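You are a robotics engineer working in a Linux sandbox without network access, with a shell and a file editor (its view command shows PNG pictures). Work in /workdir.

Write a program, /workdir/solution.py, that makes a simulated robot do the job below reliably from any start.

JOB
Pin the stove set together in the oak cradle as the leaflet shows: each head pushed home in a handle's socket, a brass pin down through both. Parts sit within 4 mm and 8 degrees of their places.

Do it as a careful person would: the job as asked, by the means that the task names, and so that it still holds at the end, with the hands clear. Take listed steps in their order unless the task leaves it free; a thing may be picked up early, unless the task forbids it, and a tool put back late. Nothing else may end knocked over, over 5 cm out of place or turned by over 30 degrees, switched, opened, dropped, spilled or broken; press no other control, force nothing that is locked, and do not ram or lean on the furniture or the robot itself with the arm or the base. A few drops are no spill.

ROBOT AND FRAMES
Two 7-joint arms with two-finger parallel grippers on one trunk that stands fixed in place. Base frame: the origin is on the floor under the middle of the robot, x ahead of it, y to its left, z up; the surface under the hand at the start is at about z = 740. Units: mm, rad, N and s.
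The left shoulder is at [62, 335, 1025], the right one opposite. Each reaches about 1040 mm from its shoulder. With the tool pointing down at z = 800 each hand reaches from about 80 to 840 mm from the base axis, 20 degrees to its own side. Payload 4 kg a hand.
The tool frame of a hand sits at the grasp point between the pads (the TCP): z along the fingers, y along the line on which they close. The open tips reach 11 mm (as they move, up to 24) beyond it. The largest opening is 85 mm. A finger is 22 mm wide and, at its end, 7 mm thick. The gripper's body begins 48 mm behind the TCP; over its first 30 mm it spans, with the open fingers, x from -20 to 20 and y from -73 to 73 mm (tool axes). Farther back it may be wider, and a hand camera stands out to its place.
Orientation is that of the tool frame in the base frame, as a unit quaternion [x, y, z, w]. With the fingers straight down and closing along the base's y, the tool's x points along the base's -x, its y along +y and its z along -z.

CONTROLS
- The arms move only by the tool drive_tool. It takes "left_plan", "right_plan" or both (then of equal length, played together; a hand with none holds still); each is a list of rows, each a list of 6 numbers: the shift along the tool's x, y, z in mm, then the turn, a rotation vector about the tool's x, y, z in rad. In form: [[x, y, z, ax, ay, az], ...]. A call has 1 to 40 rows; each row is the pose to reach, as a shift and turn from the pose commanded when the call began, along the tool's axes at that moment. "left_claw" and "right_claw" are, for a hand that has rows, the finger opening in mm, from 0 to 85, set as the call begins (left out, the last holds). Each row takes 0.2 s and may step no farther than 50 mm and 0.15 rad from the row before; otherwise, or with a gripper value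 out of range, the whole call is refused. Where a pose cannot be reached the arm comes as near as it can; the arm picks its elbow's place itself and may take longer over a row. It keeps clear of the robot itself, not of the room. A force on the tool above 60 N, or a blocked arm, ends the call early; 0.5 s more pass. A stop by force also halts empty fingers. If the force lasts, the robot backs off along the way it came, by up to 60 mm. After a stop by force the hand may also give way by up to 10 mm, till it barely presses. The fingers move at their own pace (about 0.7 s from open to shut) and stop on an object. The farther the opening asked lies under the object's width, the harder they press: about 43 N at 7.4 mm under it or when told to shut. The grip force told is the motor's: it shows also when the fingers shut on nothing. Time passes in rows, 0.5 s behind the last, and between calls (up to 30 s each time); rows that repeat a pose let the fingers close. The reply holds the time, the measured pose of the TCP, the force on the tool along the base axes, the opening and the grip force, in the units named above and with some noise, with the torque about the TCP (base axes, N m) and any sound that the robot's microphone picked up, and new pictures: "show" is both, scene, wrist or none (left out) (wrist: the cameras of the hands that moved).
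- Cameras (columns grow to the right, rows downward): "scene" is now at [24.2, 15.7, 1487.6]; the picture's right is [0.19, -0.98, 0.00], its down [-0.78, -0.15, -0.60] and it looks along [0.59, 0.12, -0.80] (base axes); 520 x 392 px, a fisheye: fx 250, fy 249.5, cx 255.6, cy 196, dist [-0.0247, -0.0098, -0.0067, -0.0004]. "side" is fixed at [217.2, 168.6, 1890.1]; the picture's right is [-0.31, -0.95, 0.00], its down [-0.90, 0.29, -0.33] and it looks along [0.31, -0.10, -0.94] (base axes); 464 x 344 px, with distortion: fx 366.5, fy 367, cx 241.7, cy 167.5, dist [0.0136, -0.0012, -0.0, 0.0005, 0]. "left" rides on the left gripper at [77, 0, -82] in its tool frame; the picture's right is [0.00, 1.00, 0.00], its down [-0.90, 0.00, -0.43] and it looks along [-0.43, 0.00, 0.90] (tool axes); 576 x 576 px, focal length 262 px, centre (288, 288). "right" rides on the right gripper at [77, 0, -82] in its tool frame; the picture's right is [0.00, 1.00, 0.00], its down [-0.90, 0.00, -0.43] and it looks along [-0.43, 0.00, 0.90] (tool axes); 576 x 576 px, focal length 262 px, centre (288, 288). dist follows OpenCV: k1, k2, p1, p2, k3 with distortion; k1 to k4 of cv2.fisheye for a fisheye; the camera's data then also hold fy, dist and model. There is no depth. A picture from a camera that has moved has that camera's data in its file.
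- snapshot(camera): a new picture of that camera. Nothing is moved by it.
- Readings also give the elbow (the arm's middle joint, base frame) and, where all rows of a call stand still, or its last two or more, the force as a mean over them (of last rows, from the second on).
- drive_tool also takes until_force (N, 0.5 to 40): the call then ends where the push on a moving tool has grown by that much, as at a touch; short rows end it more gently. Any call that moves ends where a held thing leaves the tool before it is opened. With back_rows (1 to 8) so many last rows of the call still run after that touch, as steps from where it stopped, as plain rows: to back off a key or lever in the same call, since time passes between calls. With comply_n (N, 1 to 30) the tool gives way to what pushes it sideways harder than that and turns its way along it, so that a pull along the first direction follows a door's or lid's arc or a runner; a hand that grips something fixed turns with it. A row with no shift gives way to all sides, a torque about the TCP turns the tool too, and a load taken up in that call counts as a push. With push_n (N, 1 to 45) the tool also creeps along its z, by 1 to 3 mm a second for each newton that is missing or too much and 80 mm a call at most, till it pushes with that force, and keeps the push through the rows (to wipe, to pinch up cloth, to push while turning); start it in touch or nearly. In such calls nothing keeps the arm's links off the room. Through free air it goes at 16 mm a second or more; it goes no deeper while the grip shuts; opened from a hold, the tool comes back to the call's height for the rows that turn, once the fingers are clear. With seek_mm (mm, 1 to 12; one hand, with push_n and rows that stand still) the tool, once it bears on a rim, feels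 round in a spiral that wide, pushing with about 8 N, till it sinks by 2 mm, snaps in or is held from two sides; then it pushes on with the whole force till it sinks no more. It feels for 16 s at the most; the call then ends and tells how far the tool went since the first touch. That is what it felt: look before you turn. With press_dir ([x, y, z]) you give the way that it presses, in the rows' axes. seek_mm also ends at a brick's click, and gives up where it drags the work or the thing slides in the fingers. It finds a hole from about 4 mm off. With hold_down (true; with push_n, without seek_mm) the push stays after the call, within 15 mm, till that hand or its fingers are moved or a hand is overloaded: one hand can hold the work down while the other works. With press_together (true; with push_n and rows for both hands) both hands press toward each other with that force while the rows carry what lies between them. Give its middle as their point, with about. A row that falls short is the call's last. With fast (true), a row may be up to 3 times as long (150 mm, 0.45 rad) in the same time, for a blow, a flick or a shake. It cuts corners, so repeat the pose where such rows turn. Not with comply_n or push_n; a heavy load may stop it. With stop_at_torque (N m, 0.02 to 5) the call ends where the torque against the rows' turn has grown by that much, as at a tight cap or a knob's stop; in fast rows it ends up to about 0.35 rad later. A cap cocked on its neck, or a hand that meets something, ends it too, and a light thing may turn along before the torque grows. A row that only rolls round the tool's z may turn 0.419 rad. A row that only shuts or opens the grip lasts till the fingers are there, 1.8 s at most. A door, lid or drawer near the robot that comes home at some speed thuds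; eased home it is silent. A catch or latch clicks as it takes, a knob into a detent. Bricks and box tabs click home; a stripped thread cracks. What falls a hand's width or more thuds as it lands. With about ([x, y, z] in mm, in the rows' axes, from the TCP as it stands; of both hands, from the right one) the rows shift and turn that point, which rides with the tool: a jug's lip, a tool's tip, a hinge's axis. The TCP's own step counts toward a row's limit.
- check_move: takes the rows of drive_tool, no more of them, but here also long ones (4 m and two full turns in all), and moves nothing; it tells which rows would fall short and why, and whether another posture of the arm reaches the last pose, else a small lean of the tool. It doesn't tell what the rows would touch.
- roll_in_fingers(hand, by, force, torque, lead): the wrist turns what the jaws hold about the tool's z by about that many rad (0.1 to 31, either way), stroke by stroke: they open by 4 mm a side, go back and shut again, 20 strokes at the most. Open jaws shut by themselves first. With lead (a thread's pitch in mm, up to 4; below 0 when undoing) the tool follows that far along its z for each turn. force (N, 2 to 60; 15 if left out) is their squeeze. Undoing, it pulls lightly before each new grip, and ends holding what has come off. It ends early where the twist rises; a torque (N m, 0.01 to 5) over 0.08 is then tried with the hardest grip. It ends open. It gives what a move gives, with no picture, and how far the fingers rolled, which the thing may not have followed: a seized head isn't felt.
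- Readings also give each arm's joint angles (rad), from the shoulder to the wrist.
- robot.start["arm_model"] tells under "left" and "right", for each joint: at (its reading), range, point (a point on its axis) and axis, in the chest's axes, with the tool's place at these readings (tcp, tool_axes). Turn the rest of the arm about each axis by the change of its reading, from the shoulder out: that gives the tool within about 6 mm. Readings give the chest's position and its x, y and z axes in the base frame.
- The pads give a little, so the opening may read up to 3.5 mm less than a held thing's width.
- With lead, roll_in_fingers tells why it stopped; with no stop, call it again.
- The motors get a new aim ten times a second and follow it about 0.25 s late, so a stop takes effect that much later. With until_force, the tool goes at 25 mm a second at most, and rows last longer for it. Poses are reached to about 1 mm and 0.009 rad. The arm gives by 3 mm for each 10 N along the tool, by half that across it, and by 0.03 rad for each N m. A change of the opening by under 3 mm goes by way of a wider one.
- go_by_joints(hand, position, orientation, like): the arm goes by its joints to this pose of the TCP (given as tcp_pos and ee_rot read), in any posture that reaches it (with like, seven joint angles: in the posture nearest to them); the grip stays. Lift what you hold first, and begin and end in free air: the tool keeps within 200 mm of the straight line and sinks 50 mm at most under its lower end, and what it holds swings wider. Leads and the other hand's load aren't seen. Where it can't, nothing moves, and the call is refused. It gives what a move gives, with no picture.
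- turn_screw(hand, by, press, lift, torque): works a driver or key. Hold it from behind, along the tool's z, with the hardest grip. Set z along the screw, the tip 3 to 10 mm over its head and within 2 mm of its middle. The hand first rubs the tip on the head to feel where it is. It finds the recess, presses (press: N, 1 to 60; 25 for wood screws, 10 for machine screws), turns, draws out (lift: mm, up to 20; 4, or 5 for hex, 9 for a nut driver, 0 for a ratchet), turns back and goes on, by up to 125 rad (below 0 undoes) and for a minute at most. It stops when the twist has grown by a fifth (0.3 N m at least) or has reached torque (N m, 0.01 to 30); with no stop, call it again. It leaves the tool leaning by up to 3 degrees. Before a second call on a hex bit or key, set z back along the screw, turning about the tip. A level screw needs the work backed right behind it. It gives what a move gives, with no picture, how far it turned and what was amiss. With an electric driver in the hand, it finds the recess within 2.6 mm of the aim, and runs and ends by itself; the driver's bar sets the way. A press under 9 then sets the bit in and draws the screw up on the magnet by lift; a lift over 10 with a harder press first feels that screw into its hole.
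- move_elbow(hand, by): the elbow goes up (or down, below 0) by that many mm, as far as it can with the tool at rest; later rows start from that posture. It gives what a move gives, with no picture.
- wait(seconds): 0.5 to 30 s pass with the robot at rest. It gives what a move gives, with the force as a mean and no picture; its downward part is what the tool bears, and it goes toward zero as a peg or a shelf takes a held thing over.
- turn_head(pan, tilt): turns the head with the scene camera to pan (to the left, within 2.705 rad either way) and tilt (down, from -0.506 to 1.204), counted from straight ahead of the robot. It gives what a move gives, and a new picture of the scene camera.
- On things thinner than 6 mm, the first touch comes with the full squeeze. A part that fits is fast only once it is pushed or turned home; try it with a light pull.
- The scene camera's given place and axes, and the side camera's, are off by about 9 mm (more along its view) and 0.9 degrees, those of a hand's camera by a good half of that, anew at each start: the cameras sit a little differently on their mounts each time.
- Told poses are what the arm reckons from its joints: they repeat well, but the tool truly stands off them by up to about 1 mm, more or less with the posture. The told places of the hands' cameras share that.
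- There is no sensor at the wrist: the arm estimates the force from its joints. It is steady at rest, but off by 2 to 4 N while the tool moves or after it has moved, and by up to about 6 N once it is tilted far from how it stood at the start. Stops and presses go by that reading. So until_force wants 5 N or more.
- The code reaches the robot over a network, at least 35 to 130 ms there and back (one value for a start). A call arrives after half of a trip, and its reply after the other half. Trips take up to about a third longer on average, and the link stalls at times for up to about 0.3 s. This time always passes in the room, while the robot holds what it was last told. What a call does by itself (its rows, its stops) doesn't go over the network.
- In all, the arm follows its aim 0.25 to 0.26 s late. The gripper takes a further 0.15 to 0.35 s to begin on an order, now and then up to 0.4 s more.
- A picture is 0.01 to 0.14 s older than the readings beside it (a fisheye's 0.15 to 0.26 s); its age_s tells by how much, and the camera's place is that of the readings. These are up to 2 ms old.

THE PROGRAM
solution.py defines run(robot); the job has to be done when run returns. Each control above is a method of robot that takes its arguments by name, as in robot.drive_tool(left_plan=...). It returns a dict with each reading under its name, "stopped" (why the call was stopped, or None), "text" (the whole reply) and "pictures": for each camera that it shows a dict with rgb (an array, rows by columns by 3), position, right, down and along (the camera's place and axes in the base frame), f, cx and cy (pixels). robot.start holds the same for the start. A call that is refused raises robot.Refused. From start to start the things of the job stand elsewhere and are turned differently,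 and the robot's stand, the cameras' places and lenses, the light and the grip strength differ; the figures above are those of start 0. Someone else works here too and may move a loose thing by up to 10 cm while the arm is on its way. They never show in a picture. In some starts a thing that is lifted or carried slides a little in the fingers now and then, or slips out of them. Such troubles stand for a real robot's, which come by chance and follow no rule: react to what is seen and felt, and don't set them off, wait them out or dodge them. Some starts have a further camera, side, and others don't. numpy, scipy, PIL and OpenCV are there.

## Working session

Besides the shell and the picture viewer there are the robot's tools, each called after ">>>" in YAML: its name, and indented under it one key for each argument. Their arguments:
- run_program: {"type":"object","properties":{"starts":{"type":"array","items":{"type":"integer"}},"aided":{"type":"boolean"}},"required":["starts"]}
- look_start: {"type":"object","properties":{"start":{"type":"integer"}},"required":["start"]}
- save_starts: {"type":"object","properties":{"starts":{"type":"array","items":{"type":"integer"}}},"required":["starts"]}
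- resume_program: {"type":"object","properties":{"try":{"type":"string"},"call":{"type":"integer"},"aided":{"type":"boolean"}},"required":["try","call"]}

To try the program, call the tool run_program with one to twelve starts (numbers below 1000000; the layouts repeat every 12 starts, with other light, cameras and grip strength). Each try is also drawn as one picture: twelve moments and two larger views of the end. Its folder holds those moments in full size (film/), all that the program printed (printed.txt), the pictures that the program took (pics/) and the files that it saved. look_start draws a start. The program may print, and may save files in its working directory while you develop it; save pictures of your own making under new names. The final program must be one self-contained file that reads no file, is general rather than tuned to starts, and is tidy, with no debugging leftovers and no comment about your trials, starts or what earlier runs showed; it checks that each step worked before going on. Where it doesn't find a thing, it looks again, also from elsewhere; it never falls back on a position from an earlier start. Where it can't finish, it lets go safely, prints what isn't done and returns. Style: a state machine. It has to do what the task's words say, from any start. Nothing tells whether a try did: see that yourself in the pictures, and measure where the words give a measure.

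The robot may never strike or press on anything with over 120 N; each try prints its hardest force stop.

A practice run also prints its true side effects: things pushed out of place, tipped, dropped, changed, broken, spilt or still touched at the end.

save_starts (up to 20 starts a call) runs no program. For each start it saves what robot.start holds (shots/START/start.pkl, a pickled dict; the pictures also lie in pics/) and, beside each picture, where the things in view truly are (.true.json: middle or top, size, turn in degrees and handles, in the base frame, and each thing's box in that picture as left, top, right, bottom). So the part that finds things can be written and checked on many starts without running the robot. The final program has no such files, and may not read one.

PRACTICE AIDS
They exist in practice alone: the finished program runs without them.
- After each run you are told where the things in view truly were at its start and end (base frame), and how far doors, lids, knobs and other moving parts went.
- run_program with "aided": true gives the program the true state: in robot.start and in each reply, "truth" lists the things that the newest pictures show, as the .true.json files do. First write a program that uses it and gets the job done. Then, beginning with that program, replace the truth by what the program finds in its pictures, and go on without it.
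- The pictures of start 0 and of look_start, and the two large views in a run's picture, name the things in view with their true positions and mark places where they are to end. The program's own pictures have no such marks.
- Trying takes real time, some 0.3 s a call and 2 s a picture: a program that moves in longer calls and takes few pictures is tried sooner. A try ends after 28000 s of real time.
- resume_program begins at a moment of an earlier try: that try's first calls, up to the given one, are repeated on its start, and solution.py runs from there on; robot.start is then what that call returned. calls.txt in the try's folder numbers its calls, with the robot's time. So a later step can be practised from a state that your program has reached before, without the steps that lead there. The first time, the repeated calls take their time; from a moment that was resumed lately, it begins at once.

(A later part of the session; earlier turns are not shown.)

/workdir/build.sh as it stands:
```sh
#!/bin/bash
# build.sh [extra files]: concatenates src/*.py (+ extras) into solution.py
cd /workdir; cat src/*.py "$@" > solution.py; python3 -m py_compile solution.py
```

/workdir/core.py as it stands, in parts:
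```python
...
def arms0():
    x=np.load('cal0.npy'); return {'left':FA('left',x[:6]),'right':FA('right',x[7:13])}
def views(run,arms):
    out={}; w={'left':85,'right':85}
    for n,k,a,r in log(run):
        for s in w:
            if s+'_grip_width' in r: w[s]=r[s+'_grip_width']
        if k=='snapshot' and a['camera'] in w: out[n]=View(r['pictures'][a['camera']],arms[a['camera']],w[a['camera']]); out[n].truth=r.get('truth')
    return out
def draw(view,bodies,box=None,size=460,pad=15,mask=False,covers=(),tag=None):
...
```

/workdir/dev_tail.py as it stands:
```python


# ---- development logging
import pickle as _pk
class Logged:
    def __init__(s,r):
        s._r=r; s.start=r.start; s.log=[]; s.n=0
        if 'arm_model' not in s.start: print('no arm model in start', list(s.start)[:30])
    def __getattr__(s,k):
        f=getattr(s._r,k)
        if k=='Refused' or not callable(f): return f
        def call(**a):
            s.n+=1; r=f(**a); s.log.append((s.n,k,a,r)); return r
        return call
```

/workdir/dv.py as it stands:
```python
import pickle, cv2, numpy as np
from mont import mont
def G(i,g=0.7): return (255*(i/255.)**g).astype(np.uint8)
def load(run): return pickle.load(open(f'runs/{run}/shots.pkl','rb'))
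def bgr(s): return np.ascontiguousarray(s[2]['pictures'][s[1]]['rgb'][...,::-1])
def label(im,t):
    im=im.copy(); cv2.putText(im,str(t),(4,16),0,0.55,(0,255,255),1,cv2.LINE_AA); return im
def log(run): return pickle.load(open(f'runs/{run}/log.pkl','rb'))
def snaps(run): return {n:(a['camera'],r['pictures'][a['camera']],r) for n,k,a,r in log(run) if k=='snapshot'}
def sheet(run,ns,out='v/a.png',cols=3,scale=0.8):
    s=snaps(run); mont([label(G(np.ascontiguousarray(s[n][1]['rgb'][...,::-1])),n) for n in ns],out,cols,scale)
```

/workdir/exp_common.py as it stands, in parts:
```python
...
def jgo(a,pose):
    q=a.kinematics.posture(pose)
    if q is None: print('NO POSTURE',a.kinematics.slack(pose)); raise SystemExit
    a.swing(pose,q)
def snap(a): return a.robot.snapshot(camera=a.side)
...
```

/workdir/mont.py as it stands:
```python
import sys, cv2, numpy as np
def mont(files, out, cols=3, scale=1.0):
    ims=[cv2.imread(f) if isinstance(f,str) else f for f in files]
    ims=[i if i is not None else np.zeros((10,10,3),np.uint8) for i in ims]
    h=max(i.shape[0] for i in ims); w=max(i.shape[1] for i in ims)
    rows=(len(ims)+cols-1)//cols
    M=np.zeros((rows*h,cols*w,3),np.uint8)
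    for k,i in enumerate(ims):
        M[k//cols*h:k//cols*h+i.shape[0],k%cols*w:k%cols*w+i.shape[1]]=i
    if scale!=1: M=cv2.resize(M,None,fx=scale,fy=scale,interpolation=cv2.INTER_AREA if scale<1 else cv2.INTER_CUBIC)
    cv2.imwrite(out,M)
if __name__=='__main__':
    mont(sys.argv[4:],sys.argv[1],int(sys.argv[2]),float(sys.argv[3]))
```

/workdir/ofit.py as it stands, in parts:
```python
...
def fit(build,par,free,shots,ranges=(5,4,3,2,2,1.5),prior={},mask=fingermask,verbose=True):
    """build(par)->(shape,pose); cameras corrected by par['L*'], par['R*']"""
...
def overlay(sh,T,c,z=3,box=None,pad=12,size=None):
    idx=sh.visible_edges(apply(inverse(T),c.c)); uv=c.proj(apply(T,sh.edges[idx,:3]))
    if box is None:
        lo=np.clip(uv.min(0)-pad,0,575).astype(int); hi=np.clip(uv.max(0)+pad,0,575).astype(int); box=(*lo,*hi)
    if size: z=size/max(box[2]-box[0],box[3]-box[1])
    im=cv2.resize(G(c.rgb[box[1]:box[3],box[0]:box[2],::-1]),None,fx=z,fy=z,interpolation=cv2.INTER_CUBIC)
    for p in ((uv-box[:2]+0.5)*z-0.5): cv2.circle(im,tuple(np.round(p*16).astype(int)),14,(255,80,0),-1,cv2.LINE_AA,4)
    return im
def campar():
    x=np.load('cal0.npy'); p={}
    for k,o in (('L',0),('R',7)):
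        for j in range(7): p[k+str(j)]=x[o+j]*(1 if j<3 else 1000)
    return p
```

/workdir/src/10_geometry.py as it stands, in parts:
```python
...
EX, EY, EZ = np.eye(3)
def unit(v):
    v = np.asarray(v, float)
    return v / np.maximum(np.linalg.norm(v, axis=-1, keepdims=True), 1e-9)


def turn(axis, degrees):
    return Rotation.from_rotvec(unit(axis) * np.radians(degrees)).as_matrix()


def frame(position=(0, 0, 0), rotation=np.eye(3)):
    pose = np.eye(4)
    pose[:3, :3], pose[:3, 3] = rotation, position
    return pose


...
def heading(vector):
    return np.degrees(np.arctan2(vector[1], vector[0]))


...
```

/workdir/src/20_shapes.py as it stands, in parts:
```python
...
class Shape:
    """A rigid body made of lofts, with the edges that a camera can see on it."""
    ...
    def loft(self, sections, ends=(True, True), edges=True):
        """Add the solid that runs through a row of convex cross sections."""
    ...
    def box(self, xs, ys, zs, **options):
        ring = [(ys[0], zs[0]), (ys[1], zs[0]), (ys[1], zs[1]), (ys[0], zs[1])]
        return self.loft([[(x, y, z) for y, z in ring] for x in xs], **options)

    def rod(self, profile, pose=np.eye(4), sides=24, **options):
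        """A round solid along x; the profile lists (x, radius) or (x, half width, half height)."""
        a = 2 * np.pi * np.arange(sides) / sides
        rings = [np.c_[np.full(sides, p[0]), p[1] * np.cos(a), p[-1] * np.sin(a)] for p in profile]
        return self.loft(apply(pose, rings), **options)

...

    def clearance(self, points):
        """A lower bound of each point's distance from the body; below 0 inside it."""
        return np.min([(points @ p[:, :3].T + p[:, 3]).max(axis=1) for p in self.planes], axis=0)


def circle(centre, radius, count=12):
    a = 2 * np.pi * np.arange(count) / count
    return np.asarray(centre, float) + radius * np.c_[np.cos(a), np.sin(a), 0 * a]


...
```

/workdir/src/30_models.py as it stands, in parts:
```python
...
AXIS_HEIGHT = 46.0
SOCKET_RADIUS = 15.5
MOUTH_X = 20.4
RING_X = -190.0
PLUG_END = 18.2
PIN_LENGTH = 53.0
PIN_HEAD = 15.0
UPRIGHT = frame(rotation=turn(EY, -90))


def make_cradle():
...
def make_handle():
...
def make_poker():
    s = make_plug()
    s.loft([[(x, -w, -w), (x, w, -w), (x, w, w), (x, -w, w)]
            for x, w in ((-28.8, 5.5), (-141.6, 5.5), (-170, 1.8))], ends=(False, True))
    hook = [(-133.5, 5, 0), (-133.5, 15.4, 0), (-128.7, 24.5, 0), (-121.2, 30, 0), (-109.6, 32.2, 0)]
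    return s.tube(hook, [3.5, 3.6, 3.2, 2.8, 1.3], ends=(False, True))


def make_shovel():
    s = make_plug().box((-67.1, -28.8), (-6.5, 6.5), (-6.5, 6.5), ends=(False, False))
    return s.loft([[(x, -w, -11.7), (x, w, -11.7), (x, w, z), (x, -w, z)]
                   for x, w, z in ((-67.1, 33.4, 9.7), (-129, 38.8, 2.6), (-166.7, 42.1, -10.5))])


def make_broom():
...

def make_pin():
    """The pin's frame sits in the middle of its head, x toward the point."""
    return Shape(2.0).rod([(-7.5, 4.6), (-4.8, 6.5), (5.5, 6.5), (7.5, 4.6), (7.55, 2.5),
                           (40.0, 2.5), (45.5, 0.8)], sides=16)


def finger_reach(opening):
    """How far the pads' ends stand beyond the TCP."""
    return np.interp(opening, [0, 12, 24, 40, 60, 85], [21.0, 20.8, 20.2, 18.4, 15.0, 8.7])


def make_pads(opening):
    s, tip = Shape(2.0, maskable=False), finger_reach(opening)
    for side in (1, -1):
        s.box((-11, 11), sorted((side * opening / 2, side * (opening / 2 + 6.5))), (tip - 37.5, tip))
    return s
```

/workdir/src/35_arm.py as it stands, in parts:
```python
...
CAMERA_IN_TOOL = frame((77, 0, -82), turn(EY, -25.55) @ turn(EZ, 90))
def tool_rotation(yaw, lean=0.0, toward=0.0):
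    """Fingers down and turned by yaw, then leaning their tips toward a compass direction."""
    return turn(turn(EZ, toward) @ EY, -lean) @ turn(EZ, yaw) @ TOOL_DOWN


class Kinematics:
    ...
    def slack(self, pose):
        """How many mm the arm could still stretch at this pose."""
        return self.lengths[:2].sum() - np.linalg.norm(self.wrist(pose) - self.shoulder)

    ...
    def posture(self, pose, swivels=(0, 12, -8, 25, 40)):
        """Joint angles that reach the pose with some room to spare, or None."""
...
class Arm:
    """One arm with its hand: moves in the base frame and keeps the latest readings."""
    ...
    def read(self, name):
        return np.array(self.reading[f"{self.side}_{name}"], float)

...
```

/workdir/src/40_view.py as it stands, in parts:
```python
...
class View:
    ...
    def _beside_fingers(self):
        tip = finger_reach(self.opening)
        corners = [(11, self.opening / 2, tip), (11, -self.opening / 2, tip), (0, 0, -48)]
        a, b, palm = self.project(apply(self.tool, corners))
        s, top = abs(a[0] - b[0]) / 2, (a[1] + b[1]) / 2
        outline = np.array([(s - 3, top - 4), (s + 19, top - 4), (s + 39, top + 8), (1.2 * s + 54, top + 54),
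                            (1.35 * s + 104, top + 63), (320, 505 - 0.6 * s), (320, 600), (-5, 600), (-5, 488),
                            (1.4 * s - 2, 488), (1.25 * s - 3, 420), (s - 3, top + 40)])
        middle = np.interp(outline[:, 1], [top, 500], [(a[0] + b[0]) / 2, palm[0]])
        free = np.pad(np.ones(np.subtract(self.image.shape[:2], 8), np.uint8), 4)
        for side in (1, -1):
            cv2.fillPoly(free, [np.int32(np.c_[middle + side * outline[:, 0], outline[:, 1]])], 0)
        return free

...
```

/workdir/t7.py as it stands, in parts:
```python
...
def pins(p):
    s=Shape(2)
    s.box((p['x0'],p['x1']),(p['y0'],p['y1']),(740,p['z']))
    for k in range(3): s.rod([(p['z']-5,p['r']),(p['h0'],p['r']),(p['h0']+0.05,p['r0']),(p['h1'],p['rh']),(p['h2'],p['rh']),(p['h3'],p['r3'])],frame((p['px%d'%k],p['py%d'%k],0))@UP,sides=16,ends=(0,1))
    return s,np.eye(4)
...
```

>>> resume_program:
  try: "007_start0"
  call: 136
  aided: true

```text
start 0: the program ran to its end; ended at 299 s after 71 calls; force stops 0; side effects: none; picture: runs/008_start0/film.png
truly, at the start (base frame, mm): socket handle middle [696.0, -196.0, 751.0], turned 2.0 degrees; poker head middle [433.0, 380.0, 749.0], turned -72.0 degrees; brass pin middle [512.0, -226.0, 770.0], turned -90.0 degrees; socket handle middle [677.0, -272.0, 751.0], turned -6.0 degrees; shovel head middle [629.0, 377.0, 752.0], turned -86.0 degrees; brass pin middle [512.0, -269.0, 771.0], turned -90.0 degrees; socket handle middle [604.0, -382.0, 751.0], turned -5.0 degrees; stove broom head middle [802.0, 537.0, 752.0], turned -87.0 degrees; brass pin middle [513.0, -314.0, 771.0], turned -90.0 degrees
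truly, at the end (base frame, mm): socket handle middle [555.0, -6.0, 786.0], turned -90.0 degrees; poker head middle [567.0, 164.0, 785.0], turned -90.0 degrees; brass pin middle [742.0, 89.0, 788.0], turned 0.0 degrees; socket handle middle [638.0, -6.0, 786.0], turned -90.0 degrees; shovel head middle [638.0, 162.0, 785.0], turned -90.0 degrees; brass pin middle [673.0, 87.0, 757.0], turned 129.0 degrees; socket handle middle [742.0, -6.0, 786.0], turned -90.0 degrees; stove broom head middle [743.0, 164.0, 785.0], turned -90.0 degrees; brass pin middle [555.0, 87.0, 788.0], turned -45.0 degrees; stove set leaflet middle [929.0, 60.0, 873.0], turned -90.0 degrees
[0.8, 0.0, -0.4] 0.1deg F[-0.6, 1.1, 1.0] w27.5 g0 j[0.6, 1.0, -0.4, 1.0, 0.6, 1.0, 2.1] el[368, -139, 1238]  
[([742.0, 89.0, 788.0], 0.0, 0), ([673.0, 87.0, 757.0], 129.0, 83)]
#48 hover      r p[513.3, -314.7, 869.3] err [0.4, 0.0, -0.2] 0.2deg F[0.7, 1.2, 1.3] w33.3 g2 j[0.0, 0.5, 0.0, 1.8, -0.0, 0.8, 2.3] el[276, -327, 1386]  
#50 down       r p[512.5, -315.1, 809.4] err [-0.4, -0.4, -0.1] 0.2deg F[-1.9, 0.4, 1.3] w29.4 g0 j[0.0, 0.6, 0.0, 1.8, -0.0, 0.7, 2.3] el[312, -328, 1362]  
#52 shut       r p[512.5, -315.0, 809.3] err [-0.4, -0.3, -0.2] 0.2deg F[-1.5, 0.3, 1.4] w12.8 g43 j[0.0, 0.6, 0.0, 1.8, -0.0, 0.7, 2.3] el[312, -328, 1362]  
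#54 lift       r p[513.5, -314.8, 884.2] err [0.6, -0.1, -0.3] 0.1deg F[0.1, -0.5, 1.4] w12.8 g43 j[0.0, 0.5, -0.0, 1.7, 0.0, 0.9, 2.3] el[269, -331, 1390]  
   inhand p[-0.7, 0.2, 0.7] ypr[-0.2, 1.3, -0.0] 68 0.87 base p[514.1, -315.5, 864.5] ypr[146.8, 88.5, -168.2]
#56 over 64    r p[554.4, 88.4, 888.8] err [-0.6, 0.0, 0.3] 0.3deg F[-1.0, 0.6, 2.1] w12.8 g43 j[0.6, 1.0, -0.2, 0.8, 0.2, 1.4, 2.4] el[341, -131, 1267]  
#57 near       r p[555.0, 90.8, 870.3] err [0.0, -0.1, -0.2] 0.3deg F[-0.7, 0.4, 2.4] w12.8 g43 j[0.6, 1.0, -0.2, 0.9, 0.2, 1.3, 2.4] el[345, -128, 1259]  
   inhand p[-0.2, -0.0, -0.1] ypr[-0.1, 0.2, -0.0] 68 0.94 base p[555.9, 91.0, 850.9] ypr[-164.7, 88.3, -164.6]
#60 in [555.   88.4 828.5] r p[555.2, 91.2, 866.7] err [0.0, 0.0, 0.0] 0.0deg F[-1.1, 0.0, 2.9] w12.8 g43 j[0.6, 1.0, -0.2, 0.9, 0.2, 1.3, 2.4] el[346, -127, 1258] stopped in row 8 (right hand): the force on the tool changed by as much as was asked; the  
#63 seek       r p[555.3, 87.0, 826.9] err [0.0, 0.0, 0.0] 0.0deg F[-1.4, -0.0, 7.3] w12.8 g43 j[0.6, 1.0, -0.2, 0.9, 0.2, 1.2, 2.3] el[354, -129, 1249] stopped in row 3 (right hand): it sank and bears again, or is held from two sides; the com 
time_s: 283.1
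left_tcp_pos: [600.1, 289.8, 900.3]
left_ee_rot: [0.702, -0.7, 0.092, 0.092]
left_ft_force: [-0.3, -1.0, -1.3]
left_mean force: [-0.5, -1.35, 0.87]
left_moment: [0.06, 0.19, 0.15]
left_grip_width: 23.0
left_grasp_force: 0.1
left_joint angles: [-0.072, 0.684, 0.007, 1.391, -0.297, 1.105, 1.784]
left_elbow: [324.8, 353.9, 1350.9]
right_tcp_pos: [555.3, 87.0, 826.9]
right_ee_rot: [0.002
#66 open       r p[555.3, 87.0, 826.9] err [0.0, 0.0, 0.0] 0.0deg F[-0.2, 0.9, 2.5] w27.5 g0 j[0.6, 1.0, -0.2, 0.9, 0.2, 1.2, 2.3] el[354, -129, 1249]  
[([742.0, 89.0, 788.0], 0.0, 0), ([673.0, 87.0, 757.0], 129.0, 83), ([555.0, 87.0, 788.0], -45.0, 0)]
```

```bash
cd /workdir && sed -E 's/ el\[[^]]*\]//' $(ls -d runs/*| tail -1)/printed.txt | cut -c1-230 | head -24
```

```text
#3 hover      r p[511.2, -218.8, 868.8] err [-0.6, -0.0, 0.4] 0.2deg F[-0.5, 0.8, 3.8] w30.4 g0 j[0.5, 0.7, -0.0, 1.6, 0.4, 1.1, 0.9]  
#5 down       r p[511.8, -219.0, 808.2] err [0.0, -0.2, -0.2] 0.2deg F[-2.5, 0.7, 2.9] w30.1 g0 j[0.5, 0.8, -0.0, 1.6, 0.4, 1.0, 0.8]  
#7 shut       r p[511.8, -219.0, 808.3] err [0.0, -0.2, -0.1] 0.2deg F[-2.4, 0.5, 2.8] w12.8 g43 j[0.5, 0.8, -0.0, 1.6, 0.4, 1.0, 0.8]  
#9 lift       r p[511.8, -218.7, 883.4] err [0.0, 0.1, 0.0] 0.2deg F[-1.1, 1.4, 0.8] w12.8 g43 j[0.4, 0.7, -0.0, 1.6, 0.4, 1.1, 0.9]  
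   inhand p[-0.5, -0.1, 1.1] ypr[-0.6, -0.9, 0.0] 76 0.87 base p[511.9, -227.7, 864.7] ypr[-120.8, 89.0, -30.6]
#11 over 21    r p[734.6, 88.7, 887.4] err [-0.5, 0.3, 0.0] 0.3deg F[-0.5, 2.3, 2.5] w12.8 g43 j[0.6, 1.2, -0.4, 0.5, 0.7, 1.2, 2.3]  
#12 near       r p[734.9, 88.0, 869.8] err [-0.2, -0.4, 0.4] 0.2deg F[-1.2, 2.1, 1.4] w12.8 g42 j[0.6, 1.2, -0.4, 0.5, 0.7, 1.2, 2.3]  
   inhand p[0.0, 0.2, 0.1] ypr[0.9, 0.3, 0.0] 76 0.95 base p[744.0, 87.9, 851.1] ypr[18.0, 89.1, 18.1]
#15 in [735.1  88.4 827.4] r p[735.2, 88.3, 826.1] err [0.1, -0.1, 1.7] 0.3deg F[-1.2, 0.8, 4.0] w12.8 g43 j[0.5, 1.2, -0.4, 0.6, 0.7, 1.1, 2.3]  
#18 open       r p[735.5, 88.2, 825.2] err [0.4, -0.2, 0.8] 0.2deg F[-1.2, 0.8, 4.1] w28.5 g0 j[0.6, 1.2, -0.4, 0.6, 0.7, 1.1, 2.3]  
[([742.0, 89.0, 788.0], 0.0, 0)]
#24 hover      r p[512.4, -265.3, 869.0] err [0.3, 0.1, -0.2] 0.2deg F[0.2, 1.1, 2.5] w30.4 g0 j[0.3, 0.6, -0.0, 1.7, 0.3, 0.9, 1.1]  
#26 down       r p[511.9, -265.6, 808.8] err [-0.2, -0.2, -0.4] 0.0deg F[-1.6, 1.3, 2.1] w30.4 g0 j[0.3, 0.7, -0.0, 1.8, 0.3, 0.8, 1.1]  
#28 shut       r p[511.9, -265.5, 808.9] err [-0.2, -0.1, -0.3] 0.0deg F[-1.5, 1.4, 2.2] w12.8 g43 j[0.3, 0.7, -0.0, 1.8, 0.3, 0.8, 1.1]  
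#30 lift       r p[512.1, -265.3, 884.2] err [0.0, 0.1, 0.0] 0.0deg F[-1.7, 2.6, 1.2] w12.8 g43 j[0.2, 0.6, -0.0, 1.7, 0.3, 1.0, 1.1]  
   inhand p[-0.6, 0.1, 0.8] ypr[-0.1, -1.5, 0.0] 72 0.86 base p[512.5, -270.4, 864.7] ypr[-93.7, 88.7, -3.6]
#32 over 55    r p[634.0, 88.7, 888.3] err [-0.0, 0.3, 0.1] 0.2deg F[-0.3, 2.3, 1.0] w12.8 g44 j[0.6, 1.0, -0.4, 0.8, 0.5, 1.3, 2.2]  
#33 near       r p[635.2, 88.1, 870.2] err [-0.3, -0.3, 0.0] 0.2deg F[-0.1, 2.8, 1.1] w12.8 g43 j[0.5, 1.0, -0.4, 0.8, 0.5, 1.2, 2.2]  
   inhand p[0.0, 0.1, 0.1] ypr[0.1, -0.5, -0.0] 72 0.9 base p[640.6, 87.8, 850.7] ypr[-2.3, 87.9, -2.1]
#36 in [634.   88.4 828.2] r p[635.9, 88.1, 866.5] err [0.0, 0.0, 0.0] 0.0deg F[-0.5, 2.4, 1.8] w12.8 g43 j[0.5, 1.0, -0.4, 0.8, 0.5, 1.2, 2.2] stopped in row 8 (right hand): the force on the tool changed by as much as was asked; 
#39 seek       r p[637.0, 92.0, 828.2] err [0.0, 0.0, 0.0] 0.0deg F[-0.8, 0.8, 8.5] w12.8 g42 j[0.6, 1.0, -0.4, 1.0, 0.6, 1.0, 2.1] stopped in row 3 (right hand): it sank and bears again, or is held from two sides; the com 
time_s: 253.8
left_tcp_pos: [600.2, 289.7, 900.3]
left_ee_rot: [0.702, -0.7, 0.092, 0.092]
```

```bash
cd /workdir && python3 -c "
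from core import *
V=views('008_start0',arms0()); print([(n,v.arm.side[0]) for n,v in V.items()])
R=(200,200,376,376); Lb=(150,20,426,296)
ims=[draw(V[n],[],box=R,size=340,tag=n) for n in (10,13,16,19,34,37,40,43,58,61,64,67)]+[draw(V[n],[],box=(0,0,576,576),size=340,tag=n) for n in (14,38,41,70)]
mont(ims,'v/a.png',4)"
```

```text
[(4, 'r'), (6, 'r'), (8, 'r'), (10, 'r'), (13, 'r'), (14, 'l'), (16, 'r'), (17, 'l'), (19, 'r'), (21, 'r'), (22, 'l'), (25, 'r'), (27, 'r'), (29, 'r'), (31, 'r'), (34, 'r'), (35, 'l'), (37, 'r'), (38, 'l'), (40, 'r'), (41, 'l'), (43, 'r'), (45, 'r'), (46, 'l'), (49, 'r'), (51, 'r'), (53, 'r'), (55, 'r'), (58, 'r'), (59, 'l'), (61, 'r'), (62, 'l'), (64, 'r'), (65, 'l'), (67, 'r'), (69, 'r'), (70, 'l')]
```

View /workdir/v/a.png

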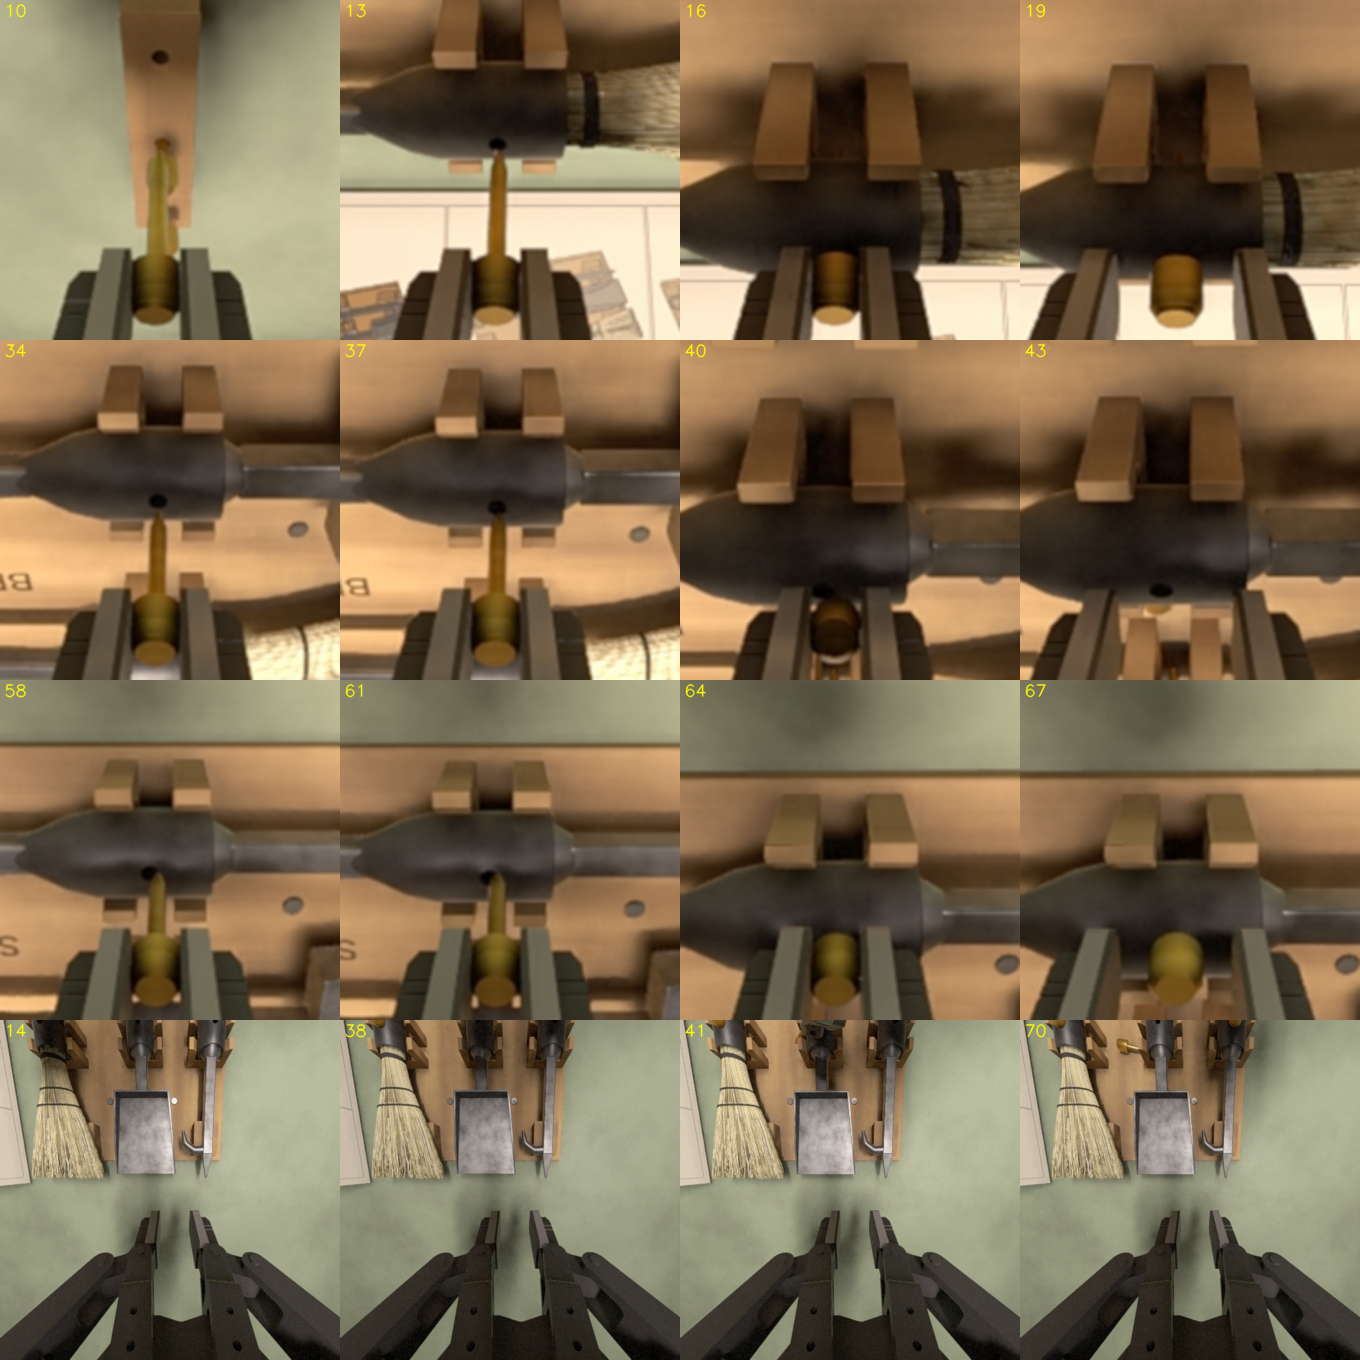

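```bash
cd /workdir && cat > t9.py <<'E'
from ofit import *
S=snaps('008_start0')
shot=lambda n:(str(n),S[n][0],S[n][2])
def build(p):
    s=Shape(1.0).rod([(p['a'],p['ra']),(p['b'],p['r']),(p['c'],p['r']),(p['d'],p['rd']),(p['d']+.05,p['s']),(p['e'],p['s']),(p['t'],p['rt'])],sides=16)
    return s,frame((p['X'],p['Y'],p['Z']),turn(EX,p['ax'])@turn(EY,90+p['ay']))
base=dict(a=-7.5,ra=4.6,b=-4.8,r=6.5,c=4.5,d=5.5,rd=5.5,s=2.5,e=39,t=45.5,rt=0.8,ax=0,ay=0); base.update(campar())
al=lambda uv:np.ones(len(uv),bool); ims=[]
for ns,xyz in (((4,6),(511.8,-226.2,789.5)),((4,6,25,27),(512.1,-269.5,789.5)),((49,51,25),(512.9,-314.7,789.5))):
    p=dict(base); p.update(X=xyz[0],Y=xyz[1],Z=xyz[2])
    p,c=fit(build,p,['X','Y','Z','ra','b','r','c','d','rd','s'],[shot(n) for n in ns],ranges=(3,2,2,1.5,1.5),mask=al,prior={'ra':1,'b':1,'c':1,'d':1.5,'rd':1,'r':.5,'s':.5})
    ims.append(overlay(*build(p),c[-1] if len(ns)!=3 else c[1],size=440))
for n,xyz in ((13,(744,87.9,851)),(34,(640.6,87.8,850.7)),(58,(555.9,91,850.9))):
    p=dict(base); p.update(X=xyz[0],Y=xyz[1],Z=xyz[2])
    p,c=fit(build,p,['X','Y','Z','ax','ay','ra','b','c','d','s','e','t','rt'],[shot(n)],ranges=(3,2,2,1.5,1.5),mask=al,prior={'ra':1,'b':1,'c':1,'d':1.5,'s':.5,'Z':0.5,'ay':.5,'rt':.5})
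    ims.append(overlay(*build(p),c[0],size=440))
mont(ims,'v/a.png',3)
E
python3 t9.py
```

```text
med|e| 0.24 inl 0.69 X=512.24 Y=-224.50 Z=791.42 ra=4.35 b=-4.18 r=6.35 c=5.49 d=5.50 rd=5.50 s=2.40
med|e| 0.33 inl 0.70 X=512.37 Y=-269.32 Z=790.28 ra=4.48 b=-4.10 r=6.52 c=5.50 d=6.07 rd=5.63 s=2.73
med|e| 0.32 inl 0.70 X=513.07 Y=-314.95 Z=790.08 ra=4.46 b=-3.87 r=6.43 c=5.67 d=5.50 rd=5.50 s=2.61
med|e| 0.13 inl 0.88 X=744.07 Y=87.51 Z=851.06 ax=0.62 ay=0.02 ra=4.65 b=-4.86 c=5.50 d=6.35 s=2.45 e=39.64 t=45.07 rt=0.97
med|e| 0.14 inl 0.91 X=640.73 Y=87.44 Z=850.63 ax=0.07 ay=-0.02 ra=4.72 b=-4.57 c=5.50 d=6.65 s=2.40 e=38.43 t=45.11 rt=0.79
med|e| 0.16 inl 0.97 X=556.19 Y=90.65 Z=850.88 ax=-0.48 ay=0.22 ra=4.65 b=-4.22 c=5.82 d=5.50 s=2.57 e=39.74 t=47.70 rt=1.16
```

View /workdir/v/a.png

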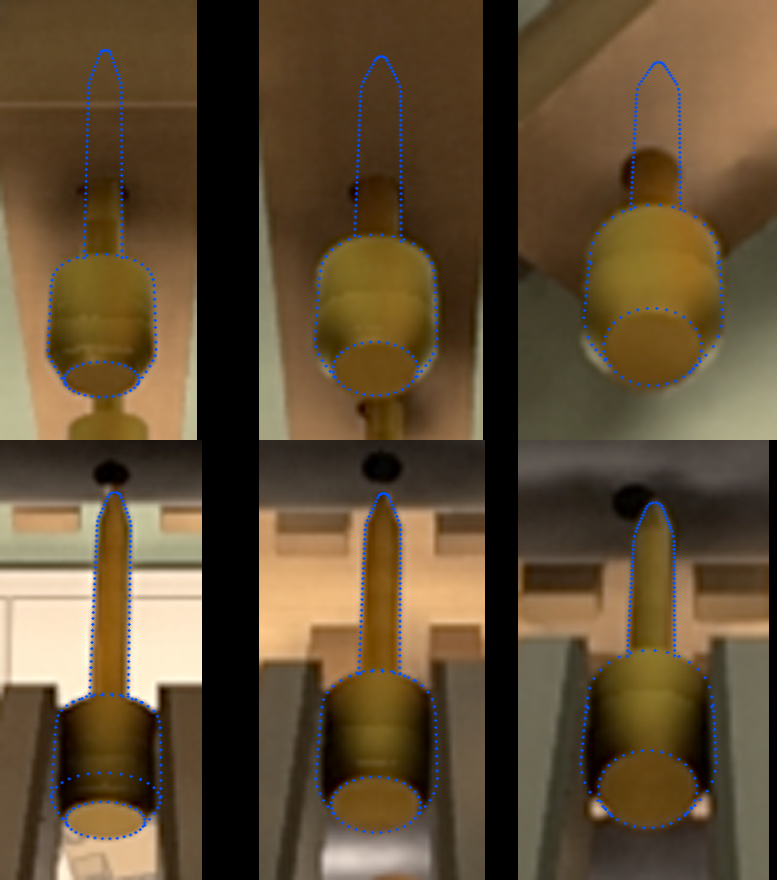

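```bash
cd /workdir && python3 - <<'E'
from dv import *
for run,ns in (('007_start0',(16,18,38)),('008_start0',(15,36,39,63))):
    for n,k,a,r in log(run):
        if n in ns:
            side='left' if 'left_plan' in a else 'right'
            print(n,len(a[side+'_plan']),{x:y for x,y in a.items() if 'plan' not in x and x!='press_dir'},'|',r['stopped'],'|',[x for x in r if not x.startswith(('left_','right_','chest','head'))],r[side+'_ft_force'],r.get(side+'_mean force'))
            print('    ',[l for l in r['text'].split('\n') if not l.startswith(('left_','right_','chest','head','time'))])
import glob
ims=[cv2.imread('shots/0/pics/000_scene.png')[40:220,380:520],cv2.imread('shots/0/pics/000_scene.png')[40:220,190:330]]
f=sorted(glob.glob('runs/008_start0/film/*')); print(f[:14])
mont([G(cv2.resize(i,None,fx=4,fy=4,interpolation=cv2.INTER_CUBIC),0.6) for i in ims]+[G(cv2.imread(f[3])),G(cv2.imread(f[9]))],'v/a.png',2)
E
```

```text
16 20 {'until_force': 12} | None | ['stopped', 'text', 'time_s', "left joints allow a turn about the tool's z of", 'truth', 'pictures'] [-0.6, 4.3, -0.1] None
     ["left joints allow a turn about the tool's z of: [2.094, -4.712]"]
18 4 {'push_n': 15} | None | ['stopped', 'text', 'time_s', "left joints allow a turn about the tool's z of", 'truth', 'pictures'] [-3.7, 14.3, 2.8] [-2.38, 10.98, 1.69]
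     ["left joints allow a turn about the tool's z of: [2.094, -4.712]"]
38 20 {'until_force': 12} | None | ['stopped', 'text', 'time_s', "left joints allow a turn about the tool's z of", 'truth', 'pictures'] [-1.0, 4.5, -0.8] None
     ["left joints allow a turn about the tool's z of: [2.269, -4.887]"]
15 26 {'until_force': 8} | None | ['stopped', 'text', 'time_s', "right joints allow a turn about the tool's z of", 'truth', 'pictures'] [-1.2, 0.8, 4.0] None
     ["right joints allow a turn about the tool's z of: [5.585, -0.873]"]
36 26 {'until_force': 8} | stopped in row 8 (right hand): the force on the tool changed by as much as was asked; the commanded pose now lies on the row's line, as far along as the tool got | ['stopped', 'text', 'time_s', "right joints allow a turn about the tool's z of", 'stopped in row 8 (right hand)', 'truth', 'pictures'] [-0.5, 2.4, 1.8] None
     ["right joints allow a turn about the tool's z of: [5.76, -0.873]", "stopped in row 8 (right hand): the force on the tool changed by as much as was asked; the commanded pose now lies on the row's line, as far along as the tool got"]
39 3 {'push_n': 12, 'seek_mm': 4} | stopped in row 3 (right hand): it sank and bears again, or is held from two sides; the commanded pose is now the measured one | ['stopped', 'text', 'time_s', "right joints allow a turn about the tool's z of", 'the right tool went since the first touch', 'stopped in row 3 (right hand)', 'truth', 'pictures'] [-0.1, 1.0, 2.5] [-0.8, 0.81, 8.52]
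     ["right joints allow a turn about the tool's z of: [5.934, -1.047]", 'the right tool went since the first touch: [1.0, 3.6, -38.2]', 'stopped in row 3 (right hand): it sank and bears again, or is held from two sides; the commanded pose is now the measured one']
63 3 {'push_n': 12, 'seek_mm': 4} | stopped in row 3 (right hand): it sank and bears again, or is held from two sides; the commanded pose is now the measured one | ['stopped', 'text', 'time_s', "right joints allow a turn about the tool's z of", 'the right tool went since the first touch', 'stopped in row 3 (right hand)', 'truth', 'pictures'] [-0.5, 0.8, 3.2] [-1.44, -0.01, 7.34]
     ["right joints allow a turn about the tool's z of: [5.934, -0.873]", 'the right tool went since the first touch: [-0.1, -4.4, -40.0]', 'stopped in row 3 (right hand): it sank and bears again, or is held from two sides; the commanded pose is now the measured one']
['runs/008_start0/film/00_96s.png', 'runs/008_start0/film/01_108s.png', 'runs/008_start0/film/02_122s.png', 'runs/008_start0/film/03_131s.png', 'runs/008_start0/film/04_146s.png', 'runs/008_start0/film/05_163s.png', 'runs/008_start0/film/06_184s.png', 'runs/008_start0/film/07_204s.png', 'runs/008_start0/film/08_228s.png', 'runs/008_start0/film/09_254s.png', 'runs/008_start0/film/10_283s.png', 'runs/008_start0/film/11_299s.png']
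```

View /workdir/v/a.png

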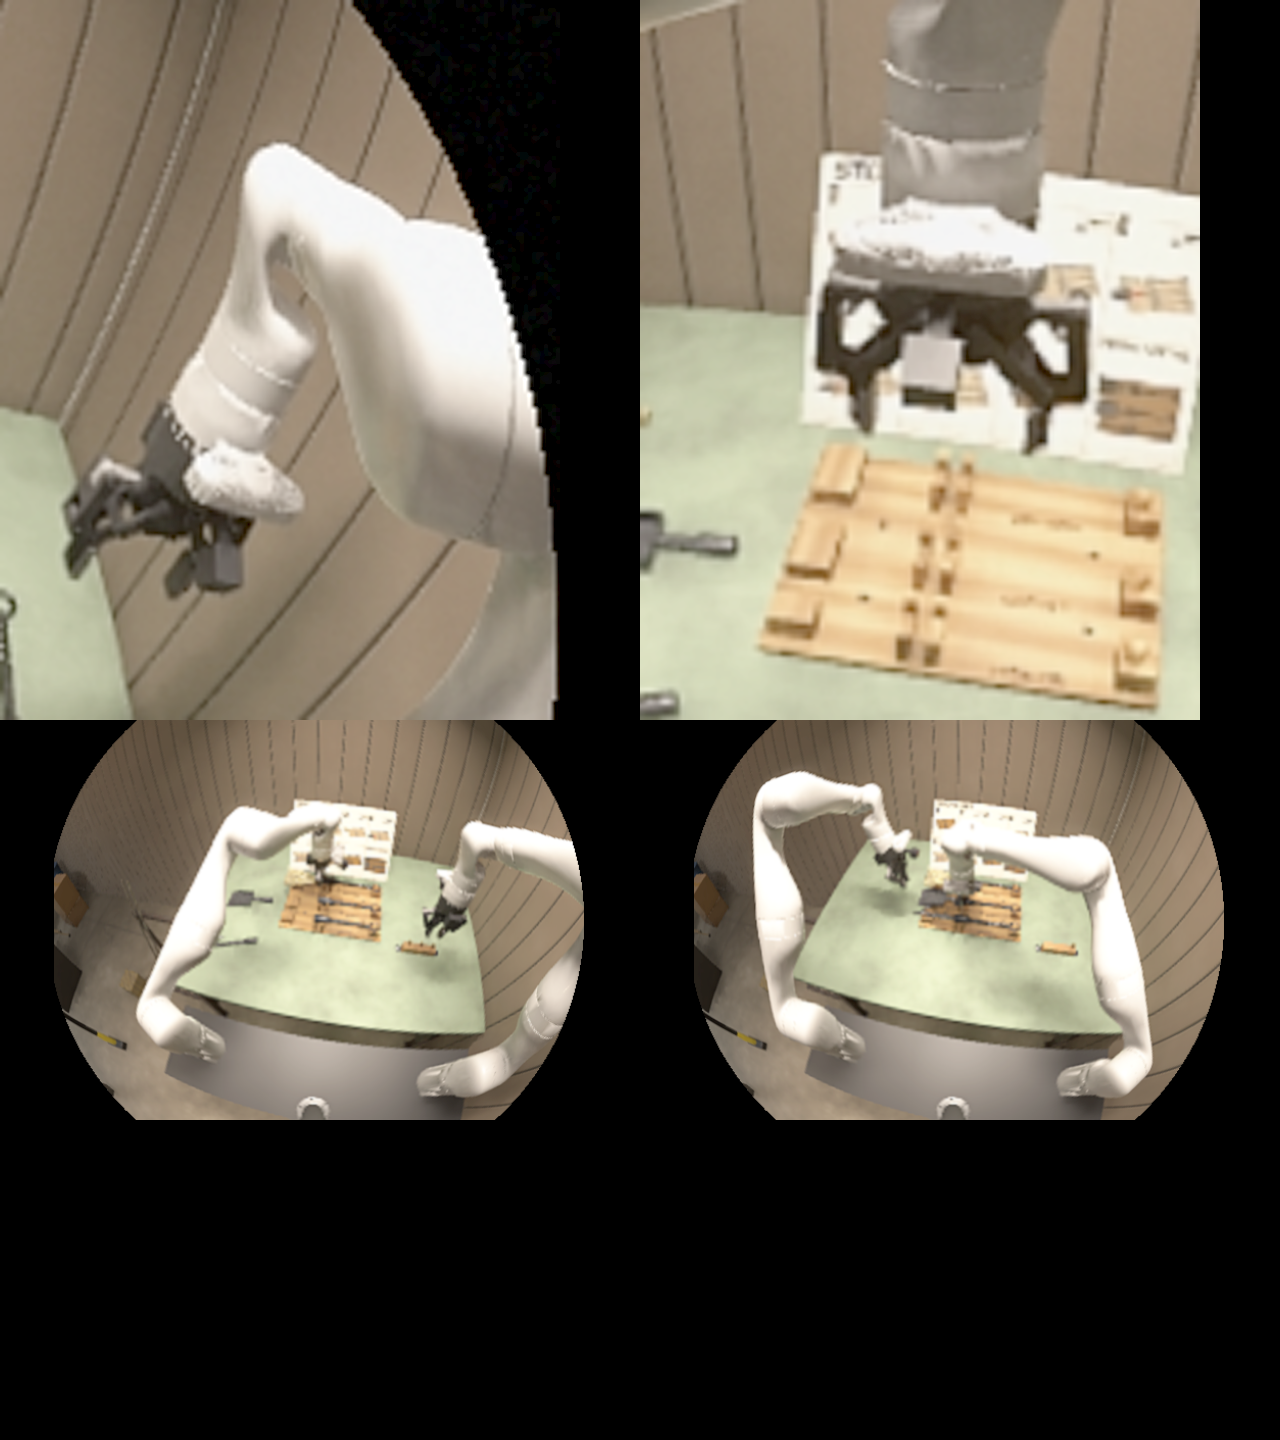

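```bash
cd /workdir && df -h /workdir | tail -1; python3 - <<'E'
import pickle,numpy as np
for s in range(12):
    d=pickle.load(open(f'shots/{s}/start.pkl','rb')); print(s,np.round(d['left_tcp_pos']),np.round(d['left_joint angles'],1),np.round(d['right_tcp_pos']),np.round(d['right_joint angles'],1),np.round(d['chest position']))
E
```

```text
/dev/vda        252G  1.7G   80G   3% /
0 [ 456.   63. 1108.] [ 0.4  0.4 -0.3  1.1  0.1  1.6  2.4] [ 512. -362. 1012.] [ 0.5  0.5  0.9  1.5 -0.4  1.3 -2.7] [  -0.    0. 1025.]
1 [ 442.  127. 1082.] [ 0.1  0.3 -0.5  1.4  0.2  1.5  2.5] [ 447. -308. 1032.] [-0.7  0.4 -1.   1.6  0.3  1.3  2.8] [   0.   -0. 1025.]
2 [ 436.  147. 1051.] [ 0.   0.3 -0.6  1.5  0.2  1.4  2.5] [ 465. -281. 1013.] [-0.4  0.4 -0.7  1.6  0.2  1.2  2.8] [   0.    0. 1025.]
3 [ 453.   78. 1025.] [ 0.3  0.4 -0.4  1.4  0.2  1.3  2.4] [ 395. -234. 1101.] [-0.7  0.3 -1.3  1.6  0.3  1.5  2.5] [  -0.   -0. 1025.]
4 [ 447.  108. 1042.] [ 0.1  0.4 -0.6  1.4  0.2  1.4  2.4] [ 498. -381. 1042.] [ 0.5  0.4  1.   1.5 -0.4  1.4 -2.7] [   0.   -0. 1025.]
5 [ 451.   88. 1083.] [ 0.3  0.4 -0.4  1.3  0.1  1.5  2.5] [ 484. -246. 1000.] [-0.5  0.6 -1.2  1.6  0.6  1.4  2.4] [   0.    0. 1025.]
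6 [ 526.  136. 1029.] [ 0.   0.6 -0.7  1.3  0.3  1.4  2.5] [ 497. -220. 1051.] [-0.4  0.5 -1.   1.4  0.4  1.5  2.5] [  -0.   -0. 1025.]
7 [ 374.   44. 1059.] [ 0.7  0.3 -0.1  1.5  0.   1.4  2.4] [ 495. -566. 1039.] [-0.1  0.5  0.7  1.3 -0.3  1.4 -2.4] [  -0.   -0. 1025.]
8 [ 427.  171. 1060.] [ 0.   0.3 -0.5  1.5  0.1  1.4  2.6] [ 428. -169. 1080.] [-0.2  0.3 -0.8  1.5  0.2  1.4  2.5] [  -0.    0. 1025.]
9 [ 522.  151. 1024.] [-0.   0.6 -0.7  1.3  0.3  1.4  2.5] [ 473. -268. 1023.] [-0.6  0.6 -1.3  1.6  0.6  1.4  2.5] [  -0.   -0. 1025.]
10 [ 528.  126. 1016.] [ 0.1  0.6 -0.5  1.3  0.3  1.4  2.5] [ 508. -293. 1007.] [-0.5  0.5 -1.   1.5  0.4  1.3  2.7] [  -0.   -0. 1025.]
11 [ 454.   74. 1091.] [ 0.4  0.4 -0.3  1.2  0.1  1.5  2.5] [ 452. -302. 1028.] [-0.8  0.7 -1.5  1.6  0.7  1.5  2.4] [   0.   -0. 1025.]
```

```bash
cd /workdir && cat > src/00_head.py <<'E'
"""Pin the stove set together in its cradle: three handles, broom, shovel, poker, three pins.

The hand cameras find the things by colour and outline, and place them exactly by fitting the
edges of their models. A state machine (Job) takes the leaflet's steps one by one.
"""
from dataclasses import dataclass
from enum import Enum, auto
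from functools import cache, cached_property
from itertools import product

import cv2
import numpy as np
from scipy.spatial import ConvexHull
from scipy.spatial.transform import Rotation

E
python3 - <<'E'
import re
p='/workdir/src/20_shapes.py'; s=open(p).read()
a=s.index('    def clearance(self, points):'); b=s.index('def circle(')
s=s[:a]+'''    @cached_property
    def points(self):
        """Points some 4 mm apart along all edges."""
        points = np.vstack(self.pieces + [self.edges[:, :3]])
        return points[np.unique((points / 4).round(), axis=0, return_index=True)[1]]

    @cached_property
    def bounds(self):
        corners = np.vstack(self.pieces)
        return corners.min(axis=0), corners.max(axis=0)

    def distance(self, points, within):
        """How near the nearest of the points comes, up to a limit; below 0 if it is inside."""
        low, high = self.bounds
        points = points[((points > low - within) & (points < high + within)).all(axis=1)]
        planes, firsts = np.vstack(self.planes), np.cumsum([0] + [len(p) for p in self.planes[:-1]])
        heights = points @ planes[:, :3].T + planes[:, 3]
        return np.maximum.reduceat(heights, firsts, axis=1).min(initial=within)


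'''+s[b:]
open(p,'w').write(s)
p='/workdir/src/30_models.py'; s=open(p).read()
a=s.index('def make_pin():')
s=s[:a]+'''def make_pin():
    """The pin's frame sits in the middle of its head, x toward the point."""
    return Shape(2.0).rod([(-7.5, 4.6), (-4.4, 6.5), (5.4, 6.5), (6.3, 5.5), (6.35, 2.5),
                           (39.3, 2.5), (PIN_POINT, 0.9)], sides=16)


def make_block():
    return Shape().box((-62, 62), (-13.5, 13.5), (0, 30))


def make_surroundings():
    """The room that the leaflet behind the cradle and the wall beside the table take up."""
    s = Shape(8.0).box((-400, 700), (-700, -600), (0, 700))
    side = ((186, 0), (330, 0), (330, 280), (282, 280))
    return s.loft([[(x, y, z) for x, z in side] for y in (-250, 190)])


def pad_reach(opening):
    """How far the pads' ends stand beyond the TCP."""
    return np.interp(opening, [0, 12, 24, 40, 60, 85], [21.0, 20.8, 20.2, 18.4, 15.0, 8.7])


def finger_reach(opening):
    """How far beyond the TCP the finger tips touch."""
    return pad_reach(opening) + 3.2


def make_pads(opening):
    s, tip = Shape(2.0, maskable=False), pad_reach(opening)
    for side in (1, -1):
        s.box((-11, 11), sorted((side * opening / 2, side * (opening / 2 + 6.5))), (tip - 37.5, tip))
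    return s


@cache
def make_hand(opening):
    """Fingers, gripper, cameras and wrist in the tool's frame."""
    s, tip, inner = Shape(5.0), finger_reach(opening), opening / 2
    for side in (1, -1):
        finger = ((inner, tip), (inner + 7, tip), (inner + 15, tip - 12), (inner + 15, tip - 40), (inner, tip - 40))
        s.loft([[(x, side * y, z) for y, z in finger] for x in (-11, 11)])
    s.loft([[(-20, -y, z), (20, -y, z), (20, y, z), (-20, y, z)]
            for y, z in ((inner + 26, tip - 40), (73, -48), (73, -78))])
    s.rod([(-330, 47), (-78, 47)], UPRIGHT, sides=12)
    return s.box((60, 97), (-17, 17), (-104, -64)).box((30, 88), (-50, 50), (-180, -130))


@dataclass(eq=False)
class Kind:
    """What is known about one sort of thing."""
    name: str
    shape: Shape
    colour: str
    height: float = 0.0       # of its frame when it lies on the table
    pitch: float = 0.0        # degrees that its x then points downward
    width: float = 0.0        # between the fingers
    grips: tuple = ()         # places along x where the fingers take it
    depth: float = 0.0        # how far under its axis they reach
    rolls: tuple = (0,)       # how far about its axis the hand may stand
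    camera_side: float = 180  # 180 puts the camera toward its x, 0 away from it

    def lying(self, x, y, yaw, level):
        return frame((x, y, level + self.height), turn(EZ, yaw) @ turn(EY, self.pitch))


CRADLE = Kind("cradle", make_cradle(), "oak")
BLOCK = Kind("pin block", make_block(), "oak")
HANDLE = Kind("handle", make_handle(), "iron", 17.0, -3.4, 11.6, (-80, -92, -64), 8.5, camera_side=0)
BROOM = Kind("broom", make_broom(), "straw", 12.3, 0.0, 26.0, (-33, -26), 10.8,
             (0, 5, -5, 10, -10, 15, -15, 20, -20))
SHOVEL = Kind("shovel", make_shovel(), "iron", 12.2, 0.0, 13.0, (-48,), 9.0)
POKER = Kind("poker", make_poker(), "iron", 13.3, -3.4, 11.0, (-42, -62), 6.5)
PIN = Kind("pin", make_pin(), "brass", 6.5, 7.0, 12.5, (0,), 5.3)
HEADS = {"broom": BROOM, "shovel": SHOVEL, "poker": POKER}


'''
s=s.replace('''SOCKET_RADIUS = 15.5
''','').replace('''PIN_LENGTH = 53.0
PIN_HEAD = 15.0
UPRIGHT = frame(rotation=turn(EY, -90))
''','''PIN_POINT = 45.4
PIN_HEIGHT = {"block": 49.7, "socket": 67.6}
UPRIGHT = frame(rotation=turn(EY, -90))
POINT_DOWN = turn(EY, 90)
''')
open(p,'w').write(s)
p='/workdir/src/40_view.py'; s=open(p).read()
s=s.replace("tip = finger_reach(self.opening)","tip = pad_reach(self.opening)")
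open(p,'w').write(s)
E
cat > e4.py <<'E'
def viewpoint(arm, target, distance, yaw):
    toward = heading(target - arm.kinematics.shoulder)
    for lean in range(0, 50, 5):
        rotation = tool_rotation(yaw, lean, toward)
        pose = frame(target - rotation @ (distance * unit((-0.12, 0, 1)) + CAMERA_IN_TOOL[:3, 3]), rotation)
        if arm.kinematics.slack(pose)>15 and arm.kinematics.posture(pose) is not None: return pose
def exp(robot):
    L,R=Arm(robot,'left'),Arm(robot,'right')
    def go(a,t,d,yaw,shot=True):
        jgo(a,viewpoint(a,np.array(t,float),d,yaw)); 
        if shot: snap(a)
    go(L,(660,470,740),420,90,0); go(R,(620,-340,740),420,90); snap(L)
    go(L,(650,200,740),420,90)
    c=[t for t in robot.log[-1][3]['truth']]
    C=np.array([660,60,760.])
    for yaw in (90,180,270): go(L,C,260,yaw)
    jgo(L,frame((400,400,1000),tool_rotation(90)))
    go(R,(630,-60,740),420,90)
    for yaw in (90,180,270): go(R,C,260,yaw)
    print(robot.log[-2][3]['time_s'])
E
./build.sh dev_tail.py exp_common.py e4.py
```

```text
(no output)
```

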